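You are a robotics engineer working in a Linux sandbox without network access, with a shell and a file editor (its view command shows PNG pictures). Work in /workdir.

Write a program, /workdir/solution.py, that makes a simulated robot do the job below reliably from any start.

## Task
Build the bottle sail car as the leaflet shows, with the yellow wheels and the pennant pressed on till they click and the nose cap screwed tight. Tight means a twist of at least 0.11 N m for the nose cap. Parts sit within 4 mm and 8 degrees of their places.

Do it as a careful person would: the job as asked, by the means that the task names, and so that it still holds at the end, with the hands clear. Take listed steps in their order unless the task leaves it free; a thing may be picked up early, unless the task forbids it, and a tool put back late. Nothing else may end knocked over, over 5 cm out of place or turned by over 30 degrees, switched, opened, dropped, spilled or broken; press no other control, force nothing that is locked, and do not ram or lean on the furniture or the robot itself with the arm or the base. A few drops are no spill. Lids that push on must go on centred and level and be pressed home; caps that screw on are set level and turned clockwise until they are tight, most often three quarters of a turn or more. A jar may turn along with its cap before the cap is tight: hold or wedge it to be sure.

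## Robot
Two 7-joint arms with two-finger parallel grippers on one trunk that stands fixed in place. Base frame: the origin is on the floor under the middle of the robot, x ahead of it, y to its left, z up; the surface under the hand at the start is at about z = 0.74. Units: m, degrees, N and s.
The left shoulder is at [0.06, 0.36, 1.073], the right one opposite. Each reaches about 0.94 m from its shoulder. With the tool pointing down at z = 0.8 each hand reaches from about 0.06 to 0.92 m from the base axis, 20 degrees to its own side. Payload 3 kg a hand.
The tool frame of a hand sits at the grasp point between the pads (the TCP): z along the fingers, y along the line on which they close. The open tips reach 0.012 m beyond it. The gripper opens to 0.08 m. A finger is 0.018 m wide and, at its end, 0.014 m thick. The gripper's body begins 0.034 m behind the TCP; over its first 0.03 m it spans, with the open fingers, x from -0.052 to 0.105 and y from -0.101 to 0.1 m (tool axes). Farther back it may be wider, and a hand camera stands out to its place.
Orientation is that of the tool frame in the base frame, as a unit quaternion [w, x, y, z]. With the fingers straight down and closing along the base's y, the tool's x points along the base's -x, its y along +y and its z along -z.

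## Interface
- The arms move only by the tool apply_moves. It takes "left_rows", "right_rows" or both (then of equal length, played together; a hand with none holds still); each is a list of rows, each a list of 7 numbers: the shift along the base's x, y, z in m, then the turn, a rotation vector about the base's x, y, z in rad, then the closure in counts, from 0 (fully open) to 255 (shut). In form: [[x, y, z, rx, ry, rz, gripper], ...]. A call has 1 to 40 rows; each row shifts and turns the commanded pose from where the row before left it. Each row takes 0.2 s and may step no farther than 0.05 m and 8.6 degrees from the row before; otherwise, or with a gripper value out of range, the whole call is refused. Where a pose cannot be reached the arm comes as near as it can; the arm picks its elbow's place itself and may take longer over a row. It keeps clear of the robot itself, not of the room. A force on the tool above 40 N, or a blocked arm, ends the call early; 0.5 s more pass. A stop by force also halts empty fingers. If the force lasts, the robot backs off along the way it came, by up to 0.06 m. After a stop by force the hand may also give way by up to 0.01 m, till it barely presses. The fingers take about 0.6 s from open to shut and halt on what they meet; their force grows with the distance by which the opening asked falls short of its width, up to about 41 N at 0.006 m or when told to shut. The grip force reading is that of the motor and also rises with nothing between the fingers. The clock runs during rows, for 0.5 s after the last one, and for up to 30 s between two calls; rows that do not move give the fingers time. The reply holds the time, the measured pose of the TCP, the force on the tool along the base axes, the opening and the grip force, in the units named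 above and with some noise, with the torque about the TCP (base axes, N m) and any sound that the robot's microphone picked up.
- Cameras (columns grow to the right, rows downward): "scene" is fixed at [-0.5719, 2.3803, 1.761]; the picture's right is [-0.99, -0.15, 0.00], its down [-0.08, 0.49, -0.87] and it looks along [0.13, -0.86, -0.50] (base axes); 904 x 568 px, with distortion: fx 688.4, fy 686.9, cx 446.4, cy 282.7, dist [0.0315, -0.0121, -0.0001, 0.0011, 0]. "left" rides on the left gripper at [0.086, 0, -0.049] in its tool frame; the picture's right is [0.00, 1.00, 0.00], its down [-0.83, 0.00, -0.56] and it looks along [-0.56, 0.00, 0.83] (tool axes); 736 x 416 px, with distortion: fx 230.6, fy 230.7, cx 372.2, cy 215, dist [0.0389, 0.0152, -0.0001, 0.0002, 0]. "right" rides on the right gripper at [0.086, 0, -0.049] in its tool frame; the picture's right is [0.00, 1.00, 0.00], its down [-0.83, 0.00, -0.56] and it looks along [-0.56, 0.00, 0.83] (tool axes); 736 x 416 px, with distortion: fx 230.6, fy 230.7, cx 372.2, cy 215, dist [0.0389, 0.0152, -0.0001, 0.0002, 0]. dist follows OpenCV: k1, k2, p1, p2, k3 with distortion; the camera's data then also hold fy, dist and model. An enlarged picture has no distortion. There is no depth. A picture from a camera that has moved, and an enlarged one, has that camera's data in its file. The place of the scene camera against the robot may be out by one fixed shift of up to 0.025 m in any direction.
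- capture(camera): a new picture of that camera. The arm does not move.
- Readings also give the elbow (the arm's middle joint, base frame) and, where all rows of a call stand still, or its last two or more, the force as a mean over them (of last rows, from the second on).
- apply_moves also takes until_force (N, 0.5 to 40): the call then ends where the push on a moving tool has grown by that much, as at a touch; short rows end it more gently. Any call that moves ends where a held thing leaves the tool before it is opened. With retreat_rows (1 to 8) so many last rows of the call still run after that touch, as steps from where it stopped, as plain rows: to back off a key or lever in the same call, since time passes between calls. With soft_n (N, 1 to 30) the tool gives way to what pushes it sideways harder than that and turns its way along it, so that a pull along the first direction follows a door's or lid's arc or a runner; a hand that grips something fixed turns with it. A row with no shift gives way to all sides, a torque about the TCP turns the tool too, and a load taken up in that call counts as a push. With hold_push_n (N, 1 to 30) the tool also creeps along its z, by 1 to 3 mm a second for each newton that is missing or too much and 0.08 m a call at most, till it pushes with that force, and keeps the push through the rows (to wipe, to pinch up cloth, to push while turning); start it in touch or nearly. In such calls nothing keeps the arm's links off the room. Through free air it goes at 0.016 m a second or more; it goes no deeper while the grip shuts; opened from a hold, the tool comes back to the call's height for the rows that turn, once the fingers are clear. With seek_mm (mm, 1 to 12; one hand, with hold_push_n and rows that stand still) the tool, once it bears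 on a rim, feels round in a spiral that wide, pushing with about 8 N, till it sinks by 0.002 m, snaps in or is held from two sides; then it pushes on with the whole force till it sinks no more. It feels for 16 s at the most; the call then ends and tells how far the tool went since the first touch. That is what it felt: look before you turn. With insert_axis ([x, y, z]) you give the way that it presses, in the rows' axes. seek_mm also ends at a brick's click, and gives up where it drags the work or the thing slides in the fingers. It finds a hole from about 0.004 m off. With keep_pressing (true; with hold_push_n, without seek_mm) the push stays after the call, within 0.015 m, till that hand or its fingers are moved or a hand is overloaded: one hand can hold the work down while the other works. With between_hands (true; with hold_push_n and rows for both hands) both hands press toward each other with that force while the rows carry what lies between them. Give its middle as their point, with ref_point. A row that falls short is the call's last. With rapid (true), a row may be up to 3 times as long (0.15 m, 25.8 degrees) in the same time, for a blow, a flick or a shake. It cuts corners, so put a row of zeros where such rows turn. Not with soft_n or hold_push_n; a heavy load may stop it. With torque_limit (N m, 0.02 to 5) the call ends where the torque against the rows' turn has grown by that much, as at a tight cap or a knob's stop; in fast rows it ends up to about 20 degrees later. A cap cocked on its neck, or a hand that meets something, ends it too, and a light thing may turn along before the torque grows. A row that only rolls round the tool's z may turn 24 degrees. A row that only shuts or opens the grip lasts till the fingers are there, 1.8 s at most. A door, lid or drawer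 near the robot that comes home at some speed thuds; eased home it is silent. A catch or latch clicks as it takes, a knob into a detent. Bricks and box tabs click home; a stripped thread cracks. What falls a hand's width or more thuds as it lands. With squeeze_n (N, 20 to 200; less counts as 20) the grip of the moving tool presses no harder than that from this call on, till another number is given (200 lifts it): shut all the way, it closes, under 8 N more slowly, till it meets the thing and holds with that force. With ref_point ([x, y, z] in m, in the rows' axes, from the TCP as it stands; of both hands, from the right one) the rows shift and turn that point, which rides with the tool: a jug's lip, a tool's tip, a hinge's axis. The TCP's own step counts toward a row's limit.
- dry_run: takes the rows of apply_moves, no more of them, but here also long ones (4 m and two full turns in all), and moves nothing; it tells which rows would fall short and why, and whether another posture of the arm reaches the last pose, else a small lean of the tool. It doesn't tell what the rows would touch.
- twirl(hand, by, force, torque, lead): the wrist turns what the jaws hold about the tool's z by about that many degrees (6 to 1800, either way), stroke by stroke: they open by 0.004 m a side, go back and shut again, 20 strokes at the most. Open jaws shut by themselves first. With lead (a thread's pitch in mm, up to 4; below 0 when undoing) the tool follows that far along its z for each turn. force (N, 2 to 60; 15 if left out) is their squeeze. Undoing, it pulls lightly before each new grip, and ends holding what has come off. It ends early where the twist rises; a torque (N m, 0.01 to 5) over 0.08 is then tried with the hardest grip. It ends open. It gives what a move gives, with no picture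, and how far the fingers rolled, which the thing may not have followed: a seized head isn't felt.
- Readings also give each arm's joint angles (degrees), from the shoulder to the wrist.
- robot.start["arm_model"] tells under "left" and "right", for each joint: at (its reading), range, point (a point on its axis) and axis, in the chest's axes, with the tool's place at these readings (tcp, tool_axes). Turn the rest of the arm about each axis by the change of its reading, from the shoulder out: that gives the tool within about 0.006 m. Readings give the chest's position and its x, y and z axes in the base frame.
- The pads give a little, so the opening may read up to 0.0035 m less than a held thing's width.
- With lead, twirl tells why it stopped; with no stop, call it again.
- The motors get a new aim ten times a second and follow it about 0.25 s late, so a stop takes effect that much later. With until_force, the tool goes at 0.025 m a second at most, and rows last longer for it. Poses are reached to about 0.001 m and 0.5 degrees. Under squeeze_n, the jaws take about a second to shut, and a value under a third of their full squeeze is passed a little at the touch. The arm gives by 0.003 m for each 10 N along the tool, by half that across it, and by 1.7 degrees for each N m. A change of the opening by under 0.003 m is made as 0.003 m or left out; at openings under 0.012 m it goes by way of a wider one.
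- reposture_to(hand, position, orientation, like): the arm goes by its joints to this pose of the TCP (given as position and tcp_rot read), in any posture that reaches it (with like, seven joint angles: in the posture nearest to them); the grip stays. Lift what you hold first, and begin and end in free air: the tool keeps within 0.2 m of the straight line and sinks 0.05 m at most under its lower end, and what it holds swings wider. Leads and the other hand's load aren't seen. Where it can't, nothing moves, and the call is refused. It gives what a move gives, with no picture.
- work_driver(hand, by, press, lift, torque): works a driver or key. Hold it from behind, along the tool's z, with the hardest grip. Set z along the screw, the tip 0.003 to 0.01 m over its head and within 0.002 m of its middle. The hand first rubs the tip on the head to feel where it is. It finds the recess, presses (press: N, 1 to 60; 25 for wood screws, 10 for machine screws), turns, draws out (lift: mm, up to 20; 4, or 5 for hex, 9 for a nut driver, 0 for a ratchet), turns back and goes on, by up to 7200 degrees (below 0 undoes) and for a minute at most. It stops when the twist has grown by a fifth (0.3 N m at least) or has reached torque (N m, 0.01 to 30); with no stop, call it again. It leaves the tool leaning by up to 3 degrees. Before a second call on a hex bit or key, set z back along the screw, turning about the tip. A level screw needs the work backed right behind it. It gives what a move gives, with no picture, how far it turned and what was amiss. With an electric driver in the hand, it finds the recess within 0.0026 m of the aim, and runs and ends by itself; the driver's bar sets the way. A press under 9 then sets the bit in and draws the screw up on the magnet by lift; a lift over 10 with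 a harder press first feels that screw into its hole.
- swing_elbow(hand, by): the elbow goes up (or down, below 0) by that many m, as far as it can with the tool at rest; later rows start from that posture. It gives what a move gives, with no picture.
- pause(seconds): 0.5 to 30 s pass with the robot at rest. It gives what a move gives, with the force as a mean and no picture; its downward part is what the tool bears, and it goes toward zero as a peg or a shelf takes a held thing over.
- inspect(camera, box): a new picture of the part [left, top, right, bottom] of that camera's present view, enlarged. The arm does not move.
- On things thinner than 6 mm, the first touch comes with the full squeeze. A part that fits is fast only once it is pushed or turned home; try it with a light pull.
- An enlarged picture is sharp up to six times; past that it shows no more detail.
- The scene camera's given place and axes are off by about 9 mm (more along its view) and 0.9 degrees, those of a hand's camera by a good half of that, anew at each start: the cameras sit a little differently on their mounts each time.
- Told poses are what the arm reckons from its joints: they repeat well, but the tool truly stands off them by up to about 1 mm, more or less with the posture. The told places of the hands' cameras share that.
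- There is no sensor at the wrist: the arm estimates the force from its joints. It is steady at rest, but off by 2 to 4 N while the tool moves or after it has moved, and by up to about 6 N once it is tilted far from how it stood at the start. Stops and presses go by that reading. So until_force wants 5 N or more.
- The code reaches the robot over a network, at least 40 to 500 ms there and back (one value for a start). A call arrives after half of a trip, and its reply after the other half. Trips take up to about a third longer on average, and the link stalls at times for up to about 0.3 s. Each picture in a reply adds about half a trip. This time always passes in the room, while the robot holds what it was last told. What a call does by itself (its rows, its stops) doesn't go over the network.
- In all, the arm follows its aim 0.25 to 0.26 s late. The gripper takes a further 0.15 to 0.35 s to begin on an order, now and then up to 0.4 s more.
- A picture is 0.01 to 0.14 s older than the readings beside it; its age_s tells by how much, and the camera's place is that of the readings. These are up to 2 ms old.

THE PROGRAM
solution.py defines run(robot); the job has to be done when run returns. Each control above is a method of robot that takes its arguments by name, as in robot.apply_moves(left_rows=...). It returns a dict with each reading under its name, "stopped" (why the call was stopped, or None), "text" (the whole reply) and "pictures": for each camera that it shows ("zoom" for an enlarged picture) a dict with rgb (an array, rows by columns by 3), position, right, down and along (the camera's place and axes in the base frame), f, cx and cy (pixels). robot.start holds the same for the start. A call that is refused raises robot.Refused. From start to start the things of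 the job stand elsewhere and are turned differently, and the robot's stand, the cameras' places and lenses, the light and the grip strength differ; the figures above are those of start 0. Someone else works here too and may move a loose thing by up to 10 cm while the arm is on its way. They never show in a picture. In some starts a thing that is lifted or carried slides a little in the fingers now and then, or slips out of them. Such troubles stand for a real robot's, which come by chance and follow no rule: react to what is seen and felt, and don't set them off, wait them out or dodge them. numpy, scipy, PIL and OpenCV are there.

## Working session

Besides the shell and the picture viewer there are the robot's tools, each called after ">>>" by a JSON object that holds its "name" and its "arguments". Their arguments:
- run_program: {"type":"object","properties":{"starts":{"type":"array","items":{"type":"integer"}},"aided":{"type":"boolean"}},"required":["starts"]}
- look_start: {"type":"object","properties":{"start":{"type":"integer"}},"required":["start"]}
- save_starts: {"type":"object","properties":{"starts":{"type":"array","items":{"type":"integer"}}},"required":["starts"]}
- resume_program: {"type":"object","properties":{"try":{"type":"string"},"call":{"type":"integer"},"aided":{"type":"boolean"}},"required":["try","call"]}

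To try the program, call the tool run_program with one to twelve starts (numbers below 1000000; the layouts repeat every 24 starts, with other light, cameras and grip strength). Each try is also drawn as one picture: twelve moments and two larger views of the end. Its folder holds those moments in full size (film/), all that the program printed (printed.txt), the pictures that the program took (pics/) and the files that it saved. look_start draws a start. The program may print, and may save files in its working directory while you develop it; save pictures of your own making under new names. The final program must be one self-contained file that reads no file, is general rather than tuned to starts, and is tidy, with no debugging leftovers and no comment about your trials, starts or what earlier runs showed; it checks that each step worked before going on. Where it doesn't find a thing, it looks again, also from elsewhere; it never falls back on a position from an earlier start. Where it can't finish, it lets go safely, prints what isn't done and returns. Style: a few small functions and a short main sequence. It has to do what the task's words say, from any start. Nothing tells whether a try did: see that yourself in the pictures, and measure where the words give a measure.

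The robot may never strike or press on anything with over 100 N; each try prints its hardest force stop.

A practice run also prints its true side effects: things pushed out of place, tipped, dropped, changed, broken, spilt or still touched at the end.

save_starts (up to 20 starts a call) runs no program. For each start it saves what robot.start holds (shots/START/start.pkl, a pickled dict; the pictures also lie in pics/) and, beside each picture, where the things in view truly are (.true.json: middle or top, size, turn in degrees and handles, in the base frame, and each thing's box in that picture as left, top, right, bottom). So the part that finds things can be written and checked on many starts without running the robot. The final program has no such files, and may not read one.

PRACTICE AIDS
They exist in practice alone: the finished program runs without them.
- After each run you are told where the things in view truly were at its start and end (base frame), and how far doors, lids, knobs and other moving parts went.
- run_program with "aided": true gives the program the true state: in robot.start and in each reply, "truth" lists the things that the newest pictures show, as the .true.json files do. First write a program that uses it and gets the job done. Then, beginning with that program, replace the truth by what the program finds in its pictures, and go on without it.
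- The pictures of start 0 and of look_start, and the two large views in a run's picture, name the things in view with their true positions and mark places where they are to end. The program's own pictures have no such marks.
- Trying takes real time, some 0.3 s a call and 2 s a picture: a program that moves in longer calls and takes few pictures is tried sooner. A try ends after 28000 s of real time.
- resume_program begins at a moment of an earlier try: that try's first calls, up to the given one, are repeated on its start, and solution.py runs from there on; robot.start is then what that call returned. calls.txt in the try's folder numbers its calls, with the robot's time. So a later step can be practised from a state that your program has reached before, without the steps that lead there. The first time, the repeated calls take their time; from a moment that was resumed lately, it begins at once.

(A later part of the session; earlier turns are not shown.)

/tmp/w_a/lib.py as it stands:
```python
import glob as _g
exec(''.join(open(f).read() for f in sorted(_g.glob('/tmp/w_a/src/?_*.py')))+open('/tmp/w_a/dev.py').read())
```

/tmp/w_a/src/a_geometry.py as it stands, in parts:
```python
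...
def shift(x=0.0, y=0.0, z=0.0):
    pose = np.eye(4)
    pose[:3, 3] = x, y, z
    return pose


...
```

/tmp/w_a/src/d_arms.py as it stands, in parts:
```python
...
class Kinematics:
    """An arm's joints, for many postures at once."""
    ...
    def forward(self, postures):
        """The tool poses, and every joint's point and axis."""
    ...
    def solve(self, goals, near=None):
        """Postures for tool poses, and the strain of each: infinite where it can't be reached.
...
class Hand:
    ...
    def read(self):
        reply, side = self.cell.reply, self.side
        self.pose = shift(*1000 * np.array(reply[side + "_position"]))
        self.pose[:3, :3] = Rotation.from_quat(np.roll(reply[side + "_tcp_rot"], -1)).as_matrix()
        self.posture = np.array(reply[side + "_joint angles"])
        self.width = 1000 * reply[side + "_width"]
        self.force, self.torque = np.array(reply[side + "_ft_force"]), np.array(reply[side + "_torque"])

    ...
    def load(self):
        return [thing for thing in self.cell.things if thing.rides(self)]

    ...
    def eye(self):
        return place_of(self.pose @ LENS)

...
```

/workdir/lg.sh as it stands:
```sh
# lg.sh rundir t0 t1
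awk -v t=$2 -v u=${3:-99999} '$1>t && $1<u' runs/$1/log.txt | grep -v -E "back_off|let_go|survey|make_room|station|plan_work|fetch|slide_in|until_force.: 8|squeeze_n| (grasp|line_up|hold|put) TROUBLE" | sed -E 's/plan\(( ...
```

```bash
cd /workdir; python - <<'E'
import cv2,numpy as np
a=[cv2.imread(f'runs/{r}/fit{n:03d}.jpg') for r,n in (('026_start125',103),('026_start125',104),('026_start128',91),('026_start128',89))]
cv2.imwrite('/tmp/m.png',np.vstack([np.hstack(a[:2]),a[2],a[3]]))
E
```

```text
(no output)
```

View /tmp/m.png

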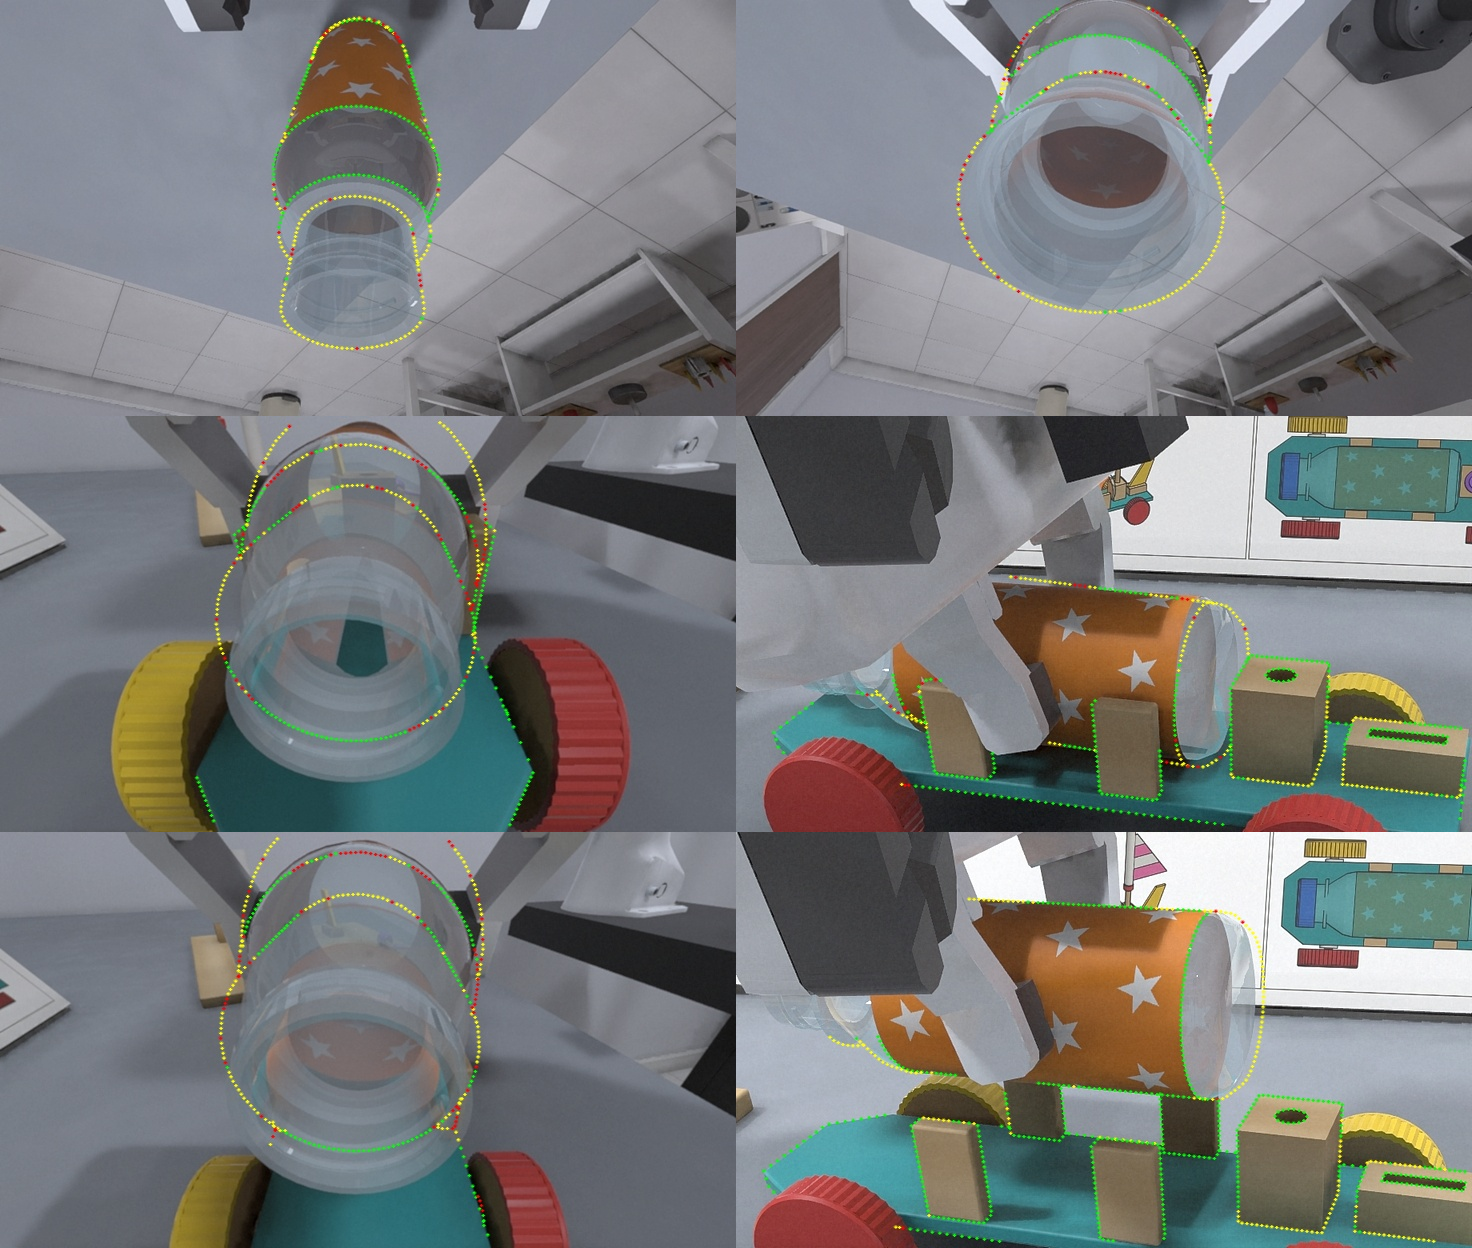

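```bash
cd /workdir; ./lg.sh 026_start128 625 680; awk '$2>640 && $2<675' runs/026_start128/postures.txt | cut -c1-200; cat runs/026_start128/printed.txt | cut -c1-400 | head; grep -n "65[0-9]\.\|66[0-9]\." runs/026_start128/calls.txt | cut -c1-260 | head
```

```text
 627.0 fit#69 yellow wheel 0.82/209 d=[-0.5 0.2 -0.3 0. -0.1 -0.2] axle 0.64/45 d=[-0.1 -0.2 -0.4 0. -0.1 -0.1] chassis 0.93/90 d=[-0.2 -0.1 -0.2 -0.1 -0.1 -0.1]
 632.2 press_on plan(right w42 [707. 27. 760.] z[ 0.7 -0.4 -0.6]) yellow wheel rear wheel
 633.5 push 3 out 8.8 off 0.5 F 0.4 [-0.5 -0.4 -0.1] [ 0.6 -1.1 -0.1]
 634.9 push 6 out 5.8 off 0.3 F 0.2 [-1.5 -0.2 0.2] [ 0.2 -1.2 -0.3]
 636.3 push 9 out 3.0 off 0.5 F -0.8 [-1.6 0.8 0.2] [ 0.5 -1.2 0. ]
 637.6 push 12 out 1.0 off 0.6 F 1.0 [-1.5 -1. 0.3] [ 0.7 1. -0.3]
 639.0 push 15 out 0.8 off 0.3 F 4.2 [-2. -4.2 -0.1] [ 0.8 3.1 -0.1]
 640.4 push 18 out 0.6 off 0.4 F 7.2 [-1.2 -7.2 -0.4] [-0.3 6.2 -0.2]
 641.7 push 21 out 0.8 off 0.3 F 10.2 [ -1.6 -10.2 0.5] [0.8 9. 0.1]
 643.1 push 22.5 out 0.7 off 0.6 F 11.5 [ -1.2 -11.5 0.5] [ 0.9 11. 0. ]
 644.5 push 24.0 out 0.7 off 0.0 F 12.5 [ -1.3 -12.5 1.3] [ 1.5 11.9 0.7]
 645.9 push 25.5 out 0.6 off 0.1 F 13.8 [ -1. -13.8 1.2] [ 0.5 13. 0.4]
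 647.2 push 27.0 out 0.4 off 0.6 F 15.1 [ -1.3 -15.1 1. ] [ 0.8 14.5 0.8]
 648.5 r 3 {} [555.2 133. 759.7] w41.3 F [ -4.3 -16. 1.3] {'heard': 'snap'}
 648.5 push 28.5 out -0.3 off 0.5 F 16.3 [ -0.6 -16.3 1.2] [ 0.2 15.8 0.8]
 649.9 eased right [553. 124.6 759.7] w41.3 F [-4.8 -0.5 0. ]
 658.9 r 31 {} [ 499.3 -345.7 1056.5] w51.2 F [1.5 2.2 1.6] stopped in row 24 (right hand): the arm was blocked (forearm on something outside); the commanded pose is now 
 658.9 TROUBLE the right hand did not arrive: stopped in row 24 (right hand): the arm was blocked (forearm on something outside); the commanded pose is now the measured o
 658.9 recover 
 658.9 lower left
 660.2 l 2 {'until_force': 6} [554.8 203.8 759.8] w41.3 F [-0.7 -0.7 2.8] stopped in row 2 (left hand): the force on the tool changed by as much as was asked; the command
 661.4 l 1 {} [553.9 202.8 759.7] w53.1 F [-0.4 -0.7 1.6] {'the right forearm leant on something, up to 12 N': ''}
 663.1 l 5 {} [554.1 237.9 789.1] w53.1 F [ 0. -1.1 -0.1] {'the right forearm leant on something, up to 12 N': ''}
 664.3 l 1 {} [554.3 237.2 788.8] w79.9 F [ 0.3 -0.6 -0.4] {'the right forearm leant on something, up to 10 N': ''}
 665.6 r 1 {} [ 498.1 -346.4 1056.2] w63.4 F [1.2 2. 2.4] {'the right forearm leant on something, up to 11 N': ''}
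 668.3 r 5 {} [ 495.8 -342.5 1076.5] w63.4 F [0.6 1. 1.6] stopped in row 4 (right hand): the arm was blocked (forearm on something outside); the commanded pose is now the
 669.6 r 1 {} [ 495.8 -342.5 1076.5] w79.9 F [0.6 1.1 1.6] {'hardest press of base, trunk or arm so far': '60 N'}
 669.6 SAVED front_wheel t=669.60
 676.0 l 26 {} [ 439.9 379.8 1079.7] w79.9 F [-0.6 0.3 -0.8] {'hardest press of base, trunk or arm so far': '60 N'}
right 640.4 -9.1 73.4 53.5 107.4 2.0 -0.6 96.0 0.0071 0.9999 0.0081 553.5 0.6294 -0.0108 0.777 126.7 0.7771 -0.0004 -0.6294 760.1 -4.9 -6.9 -0.3 -0.11 -0.37 -0.11 -0.3 6.2 -0.2 -0.04 -0.24 -0.3
right 641.7 -8.8 73.5 53.4 107.0 2.1 -0.4 96.1 0.0071 0.9999 0.0081 554.4 0.6294 -0.0108 0.777 128.5 0.7771 -0.0004 -0.6294 760.0 -5.3 -9.9 0.6 -0.06 -0.39 -0.14 0.8 9.0 0.1 0.0 -0.22 -0.34
right 643.1 -8.6 73.5 53.4 106.9 2.1 -0.5 96.1 0.0071 0.9999 0.0081 554.4 0.6294 -0.0108 0.777 129.1 0.7771 -0.0004 -0.6294 759.6 -4.9 -11.2 0.6 -0.06 -0.33 -0.1 0.9 11.0 0.0 -0.05 -0.2 -0.39
right 644.5 -8.5 73.5 53.4 106.7 2.2 -0.4 96.1 0.0084 0.9999 0.0087 555.1 0.6289 -0.012 0.7774 130.1 0.7774 -0.001 -0.6289 759.7 -5.0 -12.2 1.4 -0.06 -0.33 -0.08 1.5 11.9 0.7 0.0 -0.2 -0.32
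right 645.9 -8.4 73.6 53.3 106.6 2.2 -0.6 96.2 0.0084 0.9999 0.0087 554.9 0.6289 -0.012 0.7774 130.6 0.7774 -0.001 -0.6289 759.6 -4.7 -13.5 1.3 -0.11 -0.33 -0.13 0.5 13.0 0.4 -0.04 -0.24 -0.35
right 647.2 -8.2 73.6 53.3 106.4 2.3 -0.5 96.2 0.0091 0.9999 0.0106 555.4 0.6303 -0.0139 0.7762 131.6 0.7763 -0.0004 -0.6304 759.5 -5.0 -14.8 1.1 -0.05 -0.34 -0.18 0.8 14.5 0.8 -0.02 -0.24 -0.3
right 648.5 -8.0 73.6 53.3 106.2 2.3 -0.4 96.2 0.0078 0.9999 0.01 555.2 0.6279 -0.0126 0.7782 133.0 0.7783 0.0002 -0.628 759.7 -4.3 -16.0 1.3 -0.09 -0.4 -0.13 0.2 15.8 0.8 -0.09 -0.31 -0.4
right 649.9 -9.4 73.2 53.5 107.8 2.3 -0.5 95.6 0.0064 1.0 0.0062 553.0 0.6299 -0.0089 0.7766 124.6 0.7766 -0.0011 -0.6299 759.7 -4.8 -0.5 0.0 -0.26 -0.27 -0.24 0.9 1.2 0.3 -0.17 -0.15 -0.33
right 651.0 -9.4 73.3 53.5 107.8 2.3 -0.5 95.6 0.0058 1.0 0.0043 553.0 0.6294 -0.007 0.7771 124.7 0.7771 -0.0018 -0.6294 759.8 -4.3 1.1 0.9 -0.25 -0.3 -0.2 0.5 0.0 0.6 -0.16 -0.16 -0.32
right 652.8 -16.0 68.7 55.7 114.8 2.8 0.2 95.1 0.0058 1.0 0.0043 552.5 0.6294 -0.007 0.7771 89.4 0.7771 -0.0018 -0.6294 787.4 -5.0 -0.2 0.4 -0.1 -0.42 -0.23 0.2 -0.4 0.9 -0.11 -0.17 -0.27
right 658.9 -116.7 37.6 124.0 141.8 -38.1 61.6 26.5 -0.9922 -0.0765 0.0989 499.3 -0.0792 0.9966 -0.0241 -345.7 -0.0967 -0.0318 -0.9948 1056.5 1.5 2.2 1.6 -0.01 0.2 -0.07 -0.2 -0.5 1.2 -0.04 -0.13 -0.1
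left 660.2 -38.8 47.0 44.7 128.4 46.4 25.9 41.5 -0.0128 -0.9999 -0.0059 554.8 -0.6473 0.0128 -0.7621 203.8 0.7621 -0.0059 -0.6474 759.8 -0.7 -0.7 2.8 -0.1 -0.19 -0.12 1.5 1.9 2.2 -0.06 0.25 -0.12
left 661.4 -38.9 47.1 44.8 128.5 46.5 25.8 41.4 -0.0128 -0.9999 -0.0059 553.9 -0.6473 0.0128 -0.7621 202.8 0.7621 -0.0059 -0.6474 759.7 -0.4 -0.7 1.6 0.03 -0.19 -0.15 1.6 1.9 2.2 -0.06 0.24 -0.12
left 663.1 -43.0 40.7 44.8 130.6 45.5 31.6 42.4 -0.0128 -0.9999 -0.0059 554.1 -0.6473 0.0128 -0.7621 237.9 0.7621 -0.0059 -0.6474 789.1 0.0 -1.1 -0.1 -0.09 -0.28 -0.33 1.6 1.9 2.1 -0.06 0.24 -0.12
left 664.3 -42.7 40.7 44.7 130.6 45.5 31.4 42.6 -0.0135 -0.9999 -0.0078 554.3 -0.6507 0.0147 -0.7592 237.2 0.7592 -0.0052 -0.6508 788.8 0.3 -0.6 -0.4 -0.13 -0.22 -0.34 1.6 1.9 2.1 -0.06 0.25 -0.12
right 665.6 -116.7 37.6 124.1 141.8 -38.2 61.9 26.5 -0.9926 -0.0783 0.0932 498.1 -0.0814 0.9962 -0.0303 -346.4 -0.0905 -0.0376 -0.9952 1056.2 1.2 2.0 2.4 -0.06 0.2 -0.11 0.3 -0.4 -0.5 -0.14 -0.22 -0.3
right 668.3 -119.9 36.4 128.9 140.4 -34.9 64.0 24.5 -0.9919 -0.0879 0.0917 495.8 -0.0917 0.9951 -0.0378 -342.5 -0.0879 -0.0459 -0.9951 1076.5 0.6 1.0 1.6 0.05 0.04 0.08 0.3 -1.0 0.0 -0.09 -0.21 -0.27
right 669.6 -119.9 36.4 128.9 140.4 -35.0 64.0 24.5 -0.9919 -0.0879 0.0917 495.8 -0.0917 0.9951 -0.0378 -342.5 -0.0879 -0.0459 -0.9951 1076.5 0.6 1.1 1.6 0.05 0.05 0.08 0.6 -1.1 -0.2 -0.08 -0.19 -0.29
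the right hand did not arrive: stopped in row 24 (right hand): the arm was blocked (forearm on something outside); the commanded pose is now the measured one; backing off
the bottle is not where it was; backing off
the bottle is not where it was
the left hand did not arrive: there is no clear way; backing off
the left hand did not arrive: there is no clear way; backing off
the left hand did not arrive: there is no clear way; backing off
the left hand did not arrive: there is no clear way; backing off
the left hand did not arrive: there is no clear way; backing off
the left hand did not arrive: there is no clear way; backing off
the left hand did not arrive: there is no clear way; backing off
314:314 651.0 s apply_moves
315:315 652.8 s apply_moves
316:316 653.4 s dry_run
317:317 658.9 s apply_moves
318:318 660.2 s apply_moves
319:319 661.4 s apply_moves
320:320 663.1 s apply_moves
321:321 664.3 s apply_moves
322:322 665.6 s apply_moves
323:323 668.3 s apply_moves
```

```bash
cd /workdir; ./lg.sh 026_start128 1400 1490 | grep -v "hardest press" | cut -c1-220; tail -30 runs/026_start128/postures.txt | head -12 | cut -c1-160
```

```text
1406.8 fit#130 pennant 0.98/180 d=[-0.5 3.2 -0.3 -0. -0.3 1.1]
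1413.7 fit#131 pennant 0.90/172 d=[-1.2 -1.1 0.5 1.4 13.7 1. ]
1413.7 line_up plan(left w16 [ 565. -162. 804.] z[ 0. -0. -1.]) pennant 
1426.9 fit#132 pennant 0.91/287 d=[-0. -1.1 1.7 0.2 0.2 4.8] mast 0.29/7 d=[-1.1 1.6 0.3 -0.2 0.1 -0.2] chassis 0.82/39 d=[-1. 1.6 0.2 -0.2 -0. -0.2]
1430.7 fit#133 pennant 0.92/295 d=[ 0.1 -0.3 -0.4 -0.3 -0.1 0.1] mast 0.60/10 d=[-0.4 -0.2 0.4 1.4 -0.5 -0.2] chassis 0.90/31 d=[-0.3 -0.1 0.6 0.2 0.1 -0.2]
1435.4 l 9 {'until_force': 6} [650.7 60.8 952.7] w15.2 F [-3.2 0.6 1.3] stopped in row 9 (left hand): the force on the tool changed by as much as was asked; the commanded
1435.4 fit#134 pennant 0.92/306 d=[ 0.1 0.1 0.5 -0.1 0. 0.1] mast 0.00/0 d=[ 0. -0.2 0.9 -0.3 -0. -0.1] chassis 0.85/33 d=[ 0.2 -0.3 0.6 -0.3 -0. -0.1]
1438.4 fit#135 pennant 0.91/295 d=[-0.1 -0.2 -0.1 0.1 0.1 -0.1] mast 0.50/6 d=[-0.2 -0.2 -0. 0.4 -0.2 0.2] chassis 0.79/29 d=[-0.4 -0.1 0. 0.1 -0. 0.2]
1443.0 fit#136 pennant 0.91/305 d=[ 0.1 0.2 -0.3 -0.2 -0. 0. ] mast 0.00/0 d=[-0. 0. -0.1 -0. -0.2 -0. ] chassis 0.86/29 d=[ 0. 0. -0.1 -0. -0.2 -0. ]
1446.0 fit#137 pennant 0.93/299 d=[-0.1 -0.5 0.2 0.4 -0. 0.1] mast 0.00/2 d=[-0. -0.2 0.7 -0.1 0. -0.2] chassis 0.82/33 d=[ 0.2 -0.3 0.6 -0.1 0. -0.2]
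1450.5 fit#138 pennant 0.92/306 d=[ 0.1 0.3 0.1 -0.3 -0. -0.1] mast 0.00/2 d=[-0.4 -0.3 0.3 -0.2 -0.4 0. ] chassis 1.00/30 d=[-0.4 -0.3 0.2 -0.1 -0. 0. ]
1453.8 fit#139 pennant 0.92/294 d=[-0.3 0.1 0.4 0.4 0.1 -0.1] mast 0.50/4 d=[ 0.7 -0.2 -0.3 -0.1 0.1 1. ] chassis 0.91/22 d=[-0.2 -0. -0.3 0.1 0.2 1. ]
1458.8 l 9 {'until_force': 6} [648. 60.9 952.8] w15.2 F [-2.8 -0.3 0.5] stopped in row 9 (left hand): the force on the tool changed by as much as was asked; the commanded
1458.8 fit#140 pennant 0.93/299 d=[ 0.1 -0.2 -0.4 -0.1 0.1 0.2] mast 0.00/0 d=[-0.2 -0. 0. -0.1 0. -0.2] chassis 0.85/26 d=[-0. -0.1 -0.1 -0.1 0. -0.2]
1462.0 l 2 {'until_force': 7} [647.9 60.6 952.6] w15.2 F [-2.7 0.8 2.7] stopped in row 2 (left hand): the force on the tool changed by as much as was asked; the commanded
1462.0 fit#141 pennant 0.92/304 d=[ 0.3 -0.1 0.4 0.1 -0.1 0. ] mast 0.00/0 d=[-0.5 0. 0.1 -0.2 -0.2 -0.1] chassis 0.72/29 d=[-0.3 -0. -0.1 -0.2 -0.2 -0.1]
1467.0 TEXT 0.4, 93.2, -111.5] | right_elbow: [0.3369, -0.293, 1.232] | left joints allow a turn about the tool's z of: [150.0, -170.0] | chest position: [-0.0001, -0.0, 
1467.0 grasp plan(right w16 [649. 66. 957.] z[ 0. 0. -1.]) pennant
1467.0 TROUBLE the left hand did not arrive: there is no clear way
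1467.0 recover 
1478.2 SAVED pennant t=1478.20
1478.2 TROUBLE the left hand did not arrive: there is no clear way
1478.2 recover 
1481.7 SAVED pennant t=1481.70
1481.7 TROUBLE the left hand did not arrive: there is no clear way
1481.7 recover 
1485.2 SKIP pennant
1485.2 TROUBLE the left hand did not arrive: there is no clear way
1485.2 recover 
1488.8 TROUBLE the left hand did not arrive: there is no clear way
1488.8 recover 
left 1446.0 42.5 55.3 5.5 73.3 -77.3 113.5 -49.4 0.0148 0.9417 0.3361 648.9 -0.0259 -0.3357 0.9416 60.3 0.9996 -0.0226 0.0194 957.4 -3.1 0.5 -2.0 -0.1 0.4 -0.18
left 1450.5 42.5 56.1 5.3 72.6 -77.3 113.4 -49.3 0.0137 0.942 0.3353 650.5 -0.0267 -0.3349 0.9419 60.0 0.9995 -0.0218 0.0206 952.4 -2.8 0.7 1.8 -0.22 0.34 -0.09
left 1453.8 42.5 54.7 5.4 74.0 -77.0 113.4 -48.5 0.0029 0.9423 0.3349 647.5 -0.0187 -0.3348 0.9421 60.7 0.9998 -0.009 0.0167 958.9 -2.4 0.0 -2.5 -0.18 0.32 -0.0
left 1458.8 42.6 55.9 5.2 72.8 -76.7 113.7 -48.4 0.0029 0.9449 0.3275 648.0 -0.0187 -0.3273 0.9447 60.9 0.9998 -0.0089 0.0168 952.8 -2.8 -0.3 0.5 -0.31 0.45 -0.
left 1462.0 42.7 55.9 5.2 72.7 -76.5 113.6 -48.2 0.0005 0.9452 0.3263 647.9 -0.0153 -0.3263 0.9451 60.6 0.9999 -0.0054 0.0143 952.6 -2.7 0.8 2.7 -0.25 0.45 -0.0
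left 1465.2 42.7 56.1 5.2 72.5 -76.5 113.6 -48.2 -0.0007 0.9455 0.3256 648.0 -0.0161 -0.3255 0.9454 60.5 0.9999 -0.0046 0.0155 951.3 -3.2 0.4 0.6 -0.37 0.49 -0.
left 1467.0 46.4 60.9 5.3 64.1 -75.9 117.3 -51.0 0.0005 0.9452 0.3263 632.7 -0.0153 -0.3263 0.9451 18.5 0.9999 -0.0054 0.0143 951.1 -3.0 0.9 -1.4 -0.2 0.36 -0.1
left 1470.3 46.4 60.9 5.3 64.1 -75.9 117.3 -51.0 0.0005 0.9452 0.3263 632.8 -0.0153 -0.3263 0.9451 18.5 0.9999 -0.0054 0.0143 951.3 -2.6 1.2 -1.5 -0.19 0.35 -0.
left 1472.0 50.7 68.1 4.6 51.5 -76.2 121.1 -55.9 0.0016 0.9455 0.3256 618.3 -0.0145 -0.3255 0.9454 -24.1 0.9999 -0.0063 0.0132 950.6 -3.4 0.5 -1.7 -0.18 0.39 -0
left 1473.9 50.6 68.1 4.6 51.6 -76.2 121.0 -55.9 0.0013 0.9449 0.3274 618.5 -0.0164 -0.3274 0.9448 -24.0 0.9999 -0.0066 0.0151 950.8 -3.6 0.5 -1.9 -0.17 0.39 -0
right 1475.1 14.5 46.3 -3.5 54.9 40.4 93.2 -111.5 0.3843 -0.8644 -0.3241 737.3 -0.6594 -0.5028 0.5589 -75.3 -0.6461 -0.0011 -0.7632 1060.0 0.4 1.2 1.1 -0.13 -0.
right 1476.8 11.0 52.0 -2.6 40.3 40.0 101.5 -107.7 0.3843 -0.8644 -0.3241 751.9 -0.6594 -0.5028 0.5589 -100.6 -0.6461 -0.0011 -0.7632 1094.4 -0.3 2.2 0.6 -0.16 
```

```bash
cd /workdir; cat lib.py | head -30; cat > tpost.py <<'E'
exec(open('/workdir/lib.py').read())
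import sys,glob
st=pickle.load(open('shots/0/start.pkl','rb'))
arms={s:Kinematics(st['arm_model'][s],shift(*1000*np.array(st['chest position']))) for s in ('left','right')}
print(arms['left'].low,arms['left'].high); print(arms['right'].low,arms['right'].high)
def rows(run):
    for l in open(f'runs/{run}/postures.txt'):
        p=l.split(); v=np.array(p[1:],float); T=np.eye(4); T[:3]=v[8:20].reshape(3,4); T[:3,:3]=Rotation.from_matrix(T[:3,:3]).as_matrix()
        yield p[0],v[0],v[1:8],T
if __name__=='__main__':
  for run in sys.argv[1:]:
    print(run); last={}
    for s,t,q,T in rows(run):
        m,c=arms[s].solve(T); e=arms[s].forward(np.array([q,m[0]]))[1][:,3]
        d=np.linalg.norm(e[0]-e[1])
        if (d>90 or last.get(s,(0,0))[1]>90) and (s not in last or np.abs(q-last[s][0]).max()>12): print(s[0],t,q.round(),'model',m[0].round(),'%.1f'%c[0],'elbow',e[0].round(),e[1].round()); last[s]=(q,d)
        elif s not in last or np.abs(q-last[s][0]).max()>12: last[s]=(q,d)
E
python tpost.py 026_start128 | cut -c1-210 | head -60
```

```text
import glob as _g
exec(''.join(open(f).read() for f in sorted(_g.glob('/workdir/src/?_*.py')))+open('/workdir/dev.py').read())
[-164.  -99. -164.   30. -164.  -33. -209.] [164.  99. 164. 174. 164. 179. 119.]
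[-164.  -99. -164.   30. -164.  -33. -209.] [164.  99. 164. 174. 164. 179. 119.]
026_start128
l 198.3 [ -15.   45.   41.   93.  -49.   32. -151.] model [  17.   36.    3.   96.   -4.   23. -178.] 0.0 elbow [ 333.  376. 1252.] [ 300.  281. 1280.]
l 210.7 [20. 43.  2. 91.  5. 45. 62.] model [17. 44.  6. 91.  1. 45. 64.] 0.0 elbow [ 319.  261. 1247.] [ 323.  270. 1246.]
l 239.1 [-35. -40.  28. 152.  27.  58. -44.] model [ -4. -35.  -0. 154.   5.  53. -27.] 0.2 elbow [ -39.  244. 1362.] [ -56.  351. 1378.]
r 290.0 [-40. -42.  32. 152.  31.  60. -48.] model [ -4. -36.  -0. 154.   6.  53. -28.] 0.3 elbow [ -35. -225. 1355.] [ -58. -351. 1378.]
l 308.7 [ -21.   21.   37.  122.  -19.   42. -124.] model [  11.   17.    4.  122.   -2.   40. -135.] 0.0 elbow [ 242.  376. 1344.] [ 227.  320. 1351.]
l 359.7 [ -11.   41.   33.  110.  -35.   39. -135.] model [  18.   35.    3.  112.   -4.   33. -155.] 0.0 elbow [ 323.  364. 1267.] [ 293.  278. 1287.]
l 373.9 [-32. -39.  25. 153.  25.  57. -42.] model [ -4. -35.   0. 154.   5.  53. -27.] 0.2 elbow [ -41.  256. 1366.] [ -56.  351. 1378.]
r 381.4 [ 0. 61. 39. 86. 12. 26. 98.] model [10. 56. 27. 85. 32. 29. 87.] 0.1 elbow [ 367. -307. 1172.] [ 352. -271. 1191.]
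l 402.6 [ -23.   28.    6.  146.  -28.  -23. -179.] model [ -34.   28.   20.  147.  -11.  -21. -196.] 1.1 elbow [ 265.  439. 1315.] [ 257.  458. 1314.]
l 455.9 [ -32.   26.    9.  129.  -91.    5. -125.] model [   5.   26.  -19.  141.   -9.  -10. -193.] 1.1 elbow [ 248.  461. 1320.] [ 272.  368. 1322.]
l 473.4 [-10.  18.  12. 137.  28.  27.  42.] model [-10.  18.  11. 137.  28.  27.  41.] 0.0 elbow [ 236.  375. 1348.] [ 236.  375. 1348.]
r 517.7 [-40. -42.  33. 152.  31.  60. -48.] model [ -4. -36.  -0. 154.   5.  52. -27.] 0.2 elbow [ -34. -222. 1354.] [ -57. -351. 1378.]
l 556.2 [  -0.   62.   39.   76.  -42.   57. -164.] model [  24.   54.    3.   78.   -4.   49. -181.] 0.1 elbow [ 370.  311. 1163.] [ 335.  231. 1193.]
l 572.1 [-36. -40.  29. 152.  28.  58. -46.] model [ -4. -36.  -0. 154.   5.  53. -28.] 0.2 elbow [ -38.  241. 1361.] [ -57.  351. 1378.]
r 580.2 [ 16.  60.  34.  85. -98.  66. -54.] model [ 58.  56. -23.  87. -54.  37. -61.] 0.1 elbow [ 344. -232. 1172.] [ 250. -120. 1187.]
r 598.5 [-24.  62.  58. 118. -16.  12.  93.] model [  5.  39.  33. 113.  60.  25.  41.] 0.1 elbow [ 362. -415. 1184.] [ 307. -292. 1276.]
r 601.2 [-15.  68.  54. 114.   1.   1.  97.] model [ -7.  59.  51. 110.  50.   6.  58.] 0.8 elbow [ 378. -377. 1146.] [ 364. -331. 1190.]
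l 608.8 [-32.  33.  40. 133.  43.  25.  52.] model [-12.  28.  21. 131.  58.  33.  43.] 0.1 elbow [ 279.  433. 1304.] [ 276.  377. 1318.]
r 658.9 [-117.   38.  124.  142.  -38.   62.   26.] model [ -1. -21.   3. 144.  -1.  51.  -2.] 0.1 elbow [  51. -530. 1352.] [  26. -355. 1398.]
l 676.0 [-39. -42.  31. 152.  30.  59. -47.] model [ -4. -36.  -0. 154.   5.  53. -27.] 0.2 elbow [ -35.  229. 1357.] [ -56.  351. 1378.]
r 682.0 [-40. -42.  33. 152.  31.  60. -48.] model [ -4. -36.   0. 154.   5.  53. -27.] 0.2 elbow [ -34. -223. 1354.] [ -57. -351. 1378.]
l 704.5 [-31.  52.  26.  85. -27.  49.  -4.] model [-11.  48.   2.  86.  -2.  46. -17.] 0.0 elbow [ 331.  478. 1212.] [ 344.  414. 1226.]
l 718.8 [ -9.  57.  42.  90. -45.  50. -41.] model [ 22.  46.   4.  93.  -3.  41. -63.] 0.0 elbow [ 363.  351. 1195.] [ 322.  248. 1233.]
l 732.6 [-42. -43.  35. 152.  32.  61. -49.] model [ -4. -35.   0. 153.   5.  53. -27.] 0.2 elbow [ -30.  214. 1351.] [ -56.  351. 1378.]
r 740.1 [-10.  63.  44.  94.  27.  22.  76.] model [-2. 58. 35. 92. 44. 27. 67.] 0.1 elbow [ 373. -355. 1165.] [ 365. -323. 1185.]
l 759.8 [-34.  53.  39. 105.  30.  40.  59.] model [-20.  47.  23. 103.  47.  47.  49.] 0.1 elbow [ 329.  481. 1213.] [ 336.  427. 1235.]
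r 816.5 [-33. -39.  27. 152.  26.  58. -43.] model [ -4. -35.   0. 153.   5.  53. -27.] 0.2 elbow [ -39. -250. 1364.] [ -55. -351. 1379.]
l 827.0 [-38. -41.  30. 152.  30.  59. -47.] model [ -4. -36.  -0. 154.   5.  53. -28.] 0.2 elbow [ -37.  233. 1358.] [ -57.  351. 1378.]
l 840.2 [ -18.   33.   37.  120.  -32.   37. -138.] model [  16.   26.    4.  122.   -2.   32. -158.] 0.0 elbow [ 291.  382. 1303.] [ 264.  296. 1320.]
l 853.2 [  4.  40.  21. 104. -21.  41. -69.] model [ 20.  37.   3. 104.  -4.  39. -79.] 0.0 elbow [ 318.  314. 1268.] [ 299.  268. 1275.]
r 891.4 [-76. -37. 124. 122.  30.  26.  32.] model [ 50.  21.  -3. 121. -31.  27.  74.] 0.0 elbow [  70. -123. 1298.] [ 186. -217. 1338.]
r 948.5 [-16. -36.  11. 153.  13.  54. -34.] model [ -4. -36.   0. 154.   5.  53. -27.] 0.2 elbow [ -53. -312. 1376.] [ -57. -351. 1378.]
l 1213.2 [-41. -42.  34. 152.  32.  60. -49.] model [ -4. -36.  -0. 154.   6.  53. -28.] 0.2 elbow [ -32.  219. 1353.] [ -57.  351. 1378.]
l 1246.7 [-31.  22.  52. 128. -25.  36. -22.] model [ 15.  14.   6. 130.   3.  33. -41.] 0.0 elbow [ 237.  392. 1346.] [ 207.  311. 1360.]
l 1266.9 [-42. -43.  34. 152.  32.  61. -49.] model [ -4. -36.  -0. 154.   5.  53. -28.] 0.2 elbow [ -32.  218. 1352.] [ -57.  351. 1378.]
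l 1303.4 [-73. -31. 118. 141.  50.  15.   5.] model [ 37.  12.  -6. 142. -44.  13.  74.] 0.4 elbow [  72.  151. 1324.] [ 179.  279. 1366.]
l 1325.7 [-35. -40.  28. 152.  27.  58. -45.] model [ -5. -36.   0. 154.   5.  53. -27.] 0.2 elbow [ -39.  244. 1362.] [ -56.  351. 1378.]
l 1358.3 [-23.  -6.  37. 135.  29.  39. -68.] model [ 10.  -5.   4. 135.  25.  38. -65.] 0.0 elbow [ 112.  329. 1394.] [ 115.  345. 1395.]
l 1389.6 [-33. -40.  27. 152.  26.  58. -44.] model [ -4. -36.   0. 154.   5.  53. -27.] 0.2 elbow [ -40.  249. 1364.] [ -56.  351. 1378.]
l 1406.8 [ 20.  59.  36.  78. -38.  55. -31.] model [ 43.  51.   4.  80.  -4.  49. -47.] 0.0 elbow [ 331.  212. 1181.] [ 275.  154. 1208.]
```

```bash
cd /workdir; python - <<'E'
import cv2,numpy as np
a=[cv2.imread(f'runs/{r}/fit{n:03d}.jpg') for r,n in (('026_start128',133),('026_start128',136),('026_start128',141))]
cv2.imwrite('/tmp/m.png',np.vstack(a))
E
./lg.sh 026_start126 1020 1160 | cut -c1-200
```

```text
1028.0 r 26 {'until_force': 7} [683. -26.9 918.3] w12.8 F [0.5 0.4 1.8] 
1028.0 fit#115 sail 0.76/122 d=[-0. -0.2 -0.2 -0.4 -0.2 -0.3] mast 0.77/57 d=[-0.1 0.3 -0. 0.2 0.4 -0.1] chassis 0.77/195 d=[-0.1 0.5 -0.2 0.7 0.4 -0.1]
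1028.0 stands (np.float64(0.31917496110696203), np.float64(0.6663549710957771)) [0.7 0.9]
1034.6 SAVED pennant t=1034.60
1044.1 grasp plan(right w16 [ 737. -204. 764.] z[-0. -0. -1.]) pennant
1052.6 fit#116 pennant 0.98/179 d=[-1.7 -0.3 0.2 0.4 -0.4 0.2]
1058.4 fit#117 pennant 0.94/171 d=[ 0.2 -0.8 0.2 -2.2 1.4 0.1]
1058.4 line_up plan(right w16 [ 737. -204. 764.] z[-0. -0. -1.]) pennant 
1069.5 fit#118 pennant 0.96/211 d=[ 1. -1.2 -0. 0.2 0.4 0.1] mast 0.94/36 d=[ 0.5 1.1 -0.9 0.7 0.6 0.2] chassis 0.82/38 d=[ 0.4 1.2 -0.3 0.4 -0.2 0.2]
1072.3 fit#119 pennant 0.95/221 d=[-0.1 0.1 -0.2 -0.1 0. 0.1] mast 0.86/36 d=[ 0.1 0.4 -0.2 0.1 0. 0.1] chassis 0.96/27 d=[ 0. 0.3 -0.2 -0.2 -0.1 0.1]
1076.2 r 9 {'until_force': 6} [686.5 -35.8 949. ] w15.1 F [-0.9 1.5 -2.1] 
1076.2 fit#120 pennant 0.96/224 d=[-0.3 0.1 0. -0.1 -0. 0.1] mast 0.61/18 d=[-0.1 -0.2 -0. 0. -0.2 -0. ] chassis 0.91/33 d=[-0.1 -0.2 -0. 0. -0.1 -0. ]
1078.7 r 2 {'until_force': 7} [686.6 -34.6 942.9] w15.1 F [-0.4 1.4 -0.8] 
1078.7 fit#121 pennant 0.98/211 d=[-0.1 0.2 0. -0.1 -0.1 -0. ] mast 0.25/8 d=[-0.2 0.2 0.3 -0.1 0.1 -0. ] chassis 0.91/33 d=[-0.2 0.2 0.4 0.1 0. -0. ]
1082.6 grasp plan(right w16 [686. -28. 946.] z[-0. 0. -1.]) pennant
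1096.9 fit#122 pennant 0.81/155 d=[ 0.7 -0.3 0.4 0.5 0.7 5.5] mast 0.00/0 d=[-0.3 0.8 0.3 0.4 0.4 -0.1] chassis 1.00/20 d=[-0.2 0.8 0.3 -0. 0.1 -0.1]
1096.9 grasp plan(right w16 [686. -28. 947.] z[-0. 0. -1.]) pennant
1103.1 fit#123 pennant 0.92/192 d=[-0.3 -0.1 0.1 -0.1 0.3 -0.1] mast 0.00/0 d=[-0.9 -0.4 0.1 -0.1 0.2 -0.2] chassis 0.00/0 d=[-0.7 -0.4 0. -0. 0.1 -0.2]
1109.1 fit#124 pennant 0.98/216 d=[ 0.1 -0.6 0. -0.8 -0.3 -0.1]
1109.1 line_up plan(right w16 [686. -28. 947.] z[-0. 0. -1.]) pennant 
1119.3 fit#125 pennant 0.97/155 d=[-0.6 0. -0.4 0. 0.4 -0.1] mast 0.95/42 d=[ 0.9 0.3 -0.7 -0. -0.1 0.2] chassis 0.58/62 d=[ 0.8 0.2 -0.9 -0.6 -0.5 0.2]
1122.0 fit#126 pennant 1.00/127 d=[-0.2 -0.5 0.6 -0.2 0. -0. ] mast 0.72/32 d=[-0. 0.2 0.4 0.2 -0.1 -0. ] chassis 0.59/54 d=[ 0. 0.2 0.1 -0.3 -0.2 -0. ]
1125.7 r 9 {'until_force': 6} [686.3 -28.9 953.2] w14.7 F [-0.2 1. 0.4] 
1125.7 fit#127 pennant 0.97/189 d=[-0.3 0.1 -0. 0.1 -0.1 -0. ] mast 0.57/14 d=[ 1.6 0.8 0.5 0.6 -0.7 1. ] chassis 0.68/50 d=[ 1. 0.8 0.1 -0.4 -0.9 1. ]
1128.0 r 2 {'until_force': 7} [686.3 -28.6 947.5] w14.7 F [-0.1 1.3 0.8] 
1128.0 fit#128 pennant 0.98/184 d=[ 0.4 -0. -0. -0. -0. -0.1] mast 0.00/1 d=[ 0.7 0.7 0.2 0.1 -0.5 0.1] chassis 0.85/34 d=[ 0.7 0.7 0. -0.2 -0.5 0.1]
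1128.0 stands (np.float64(2.2366770661411035), np.float64(1.5600786464515515)) [2.7 1.1]
1128.0 press_on plan(right w16 [686. -28. 947.] z[-0. 0. -1.]) pennant pennant
1130.8 push 3 out 0.9 off 1.6 F 2.9 [-0.4 0. 2.9] [ 0.1 0.7 -0.4]
1132.0 push 6 out 0.6 off 2.2 F 6.4 [-0.5 -0.7 6.4] [ 0.1 0.7 -0.4]
1133.1 push 9 out -0.4 off 1.9 F 11.3 [-0.8 -1.3 11.3] [ 0.1 0.8 -0.5]
1134.3 r 3 {} [686.9 -27.6 943. ] w14.7 F [-0.2 1. 11.5] {'heard': 'snap'}
1134.3 push 10.5 out -2.3 off 2.3 F 10.7 [-0.1 -0.3 10.7] [ 0.1 0.7 -0.5]
1135.5 eased right [686.5 -28.5 944.7] w14.7 F [0. 0.8 3.7]
1157.2 fit#129 chassis 0.84/117 d=[-1. 0.6 0. 1.1 1.9 -2.4] axle 0.98/56 d=[ 4. 1.7 2.3 1.1 1.7 -2.3] axle 1.00/60 d=[-4. 2.2 -0.3 1.1 2.1 -2.5] yellow wheel 0.90/48 d=[-
1157.2 FINAL front axle [1. 0.1]
1157.2 FINAL rear axle [1.1 0.3]
1157.2 FINAL rear wheel [0.2 0.5]
1157.2 FINAL front wheel [0.3 0.1]
1157.2 FINAL bottle [0.4 0.7]
1157.2 FINAL cap [5.3 0.2]
1157.2 FINAL fin [0.7 0.7]
1157.2 FINAL mast [0.8 1.6]
1157.2 FINAL sail [ 1. 18.7]
1157.2 FINAL pennant [0.7 2.6]
```

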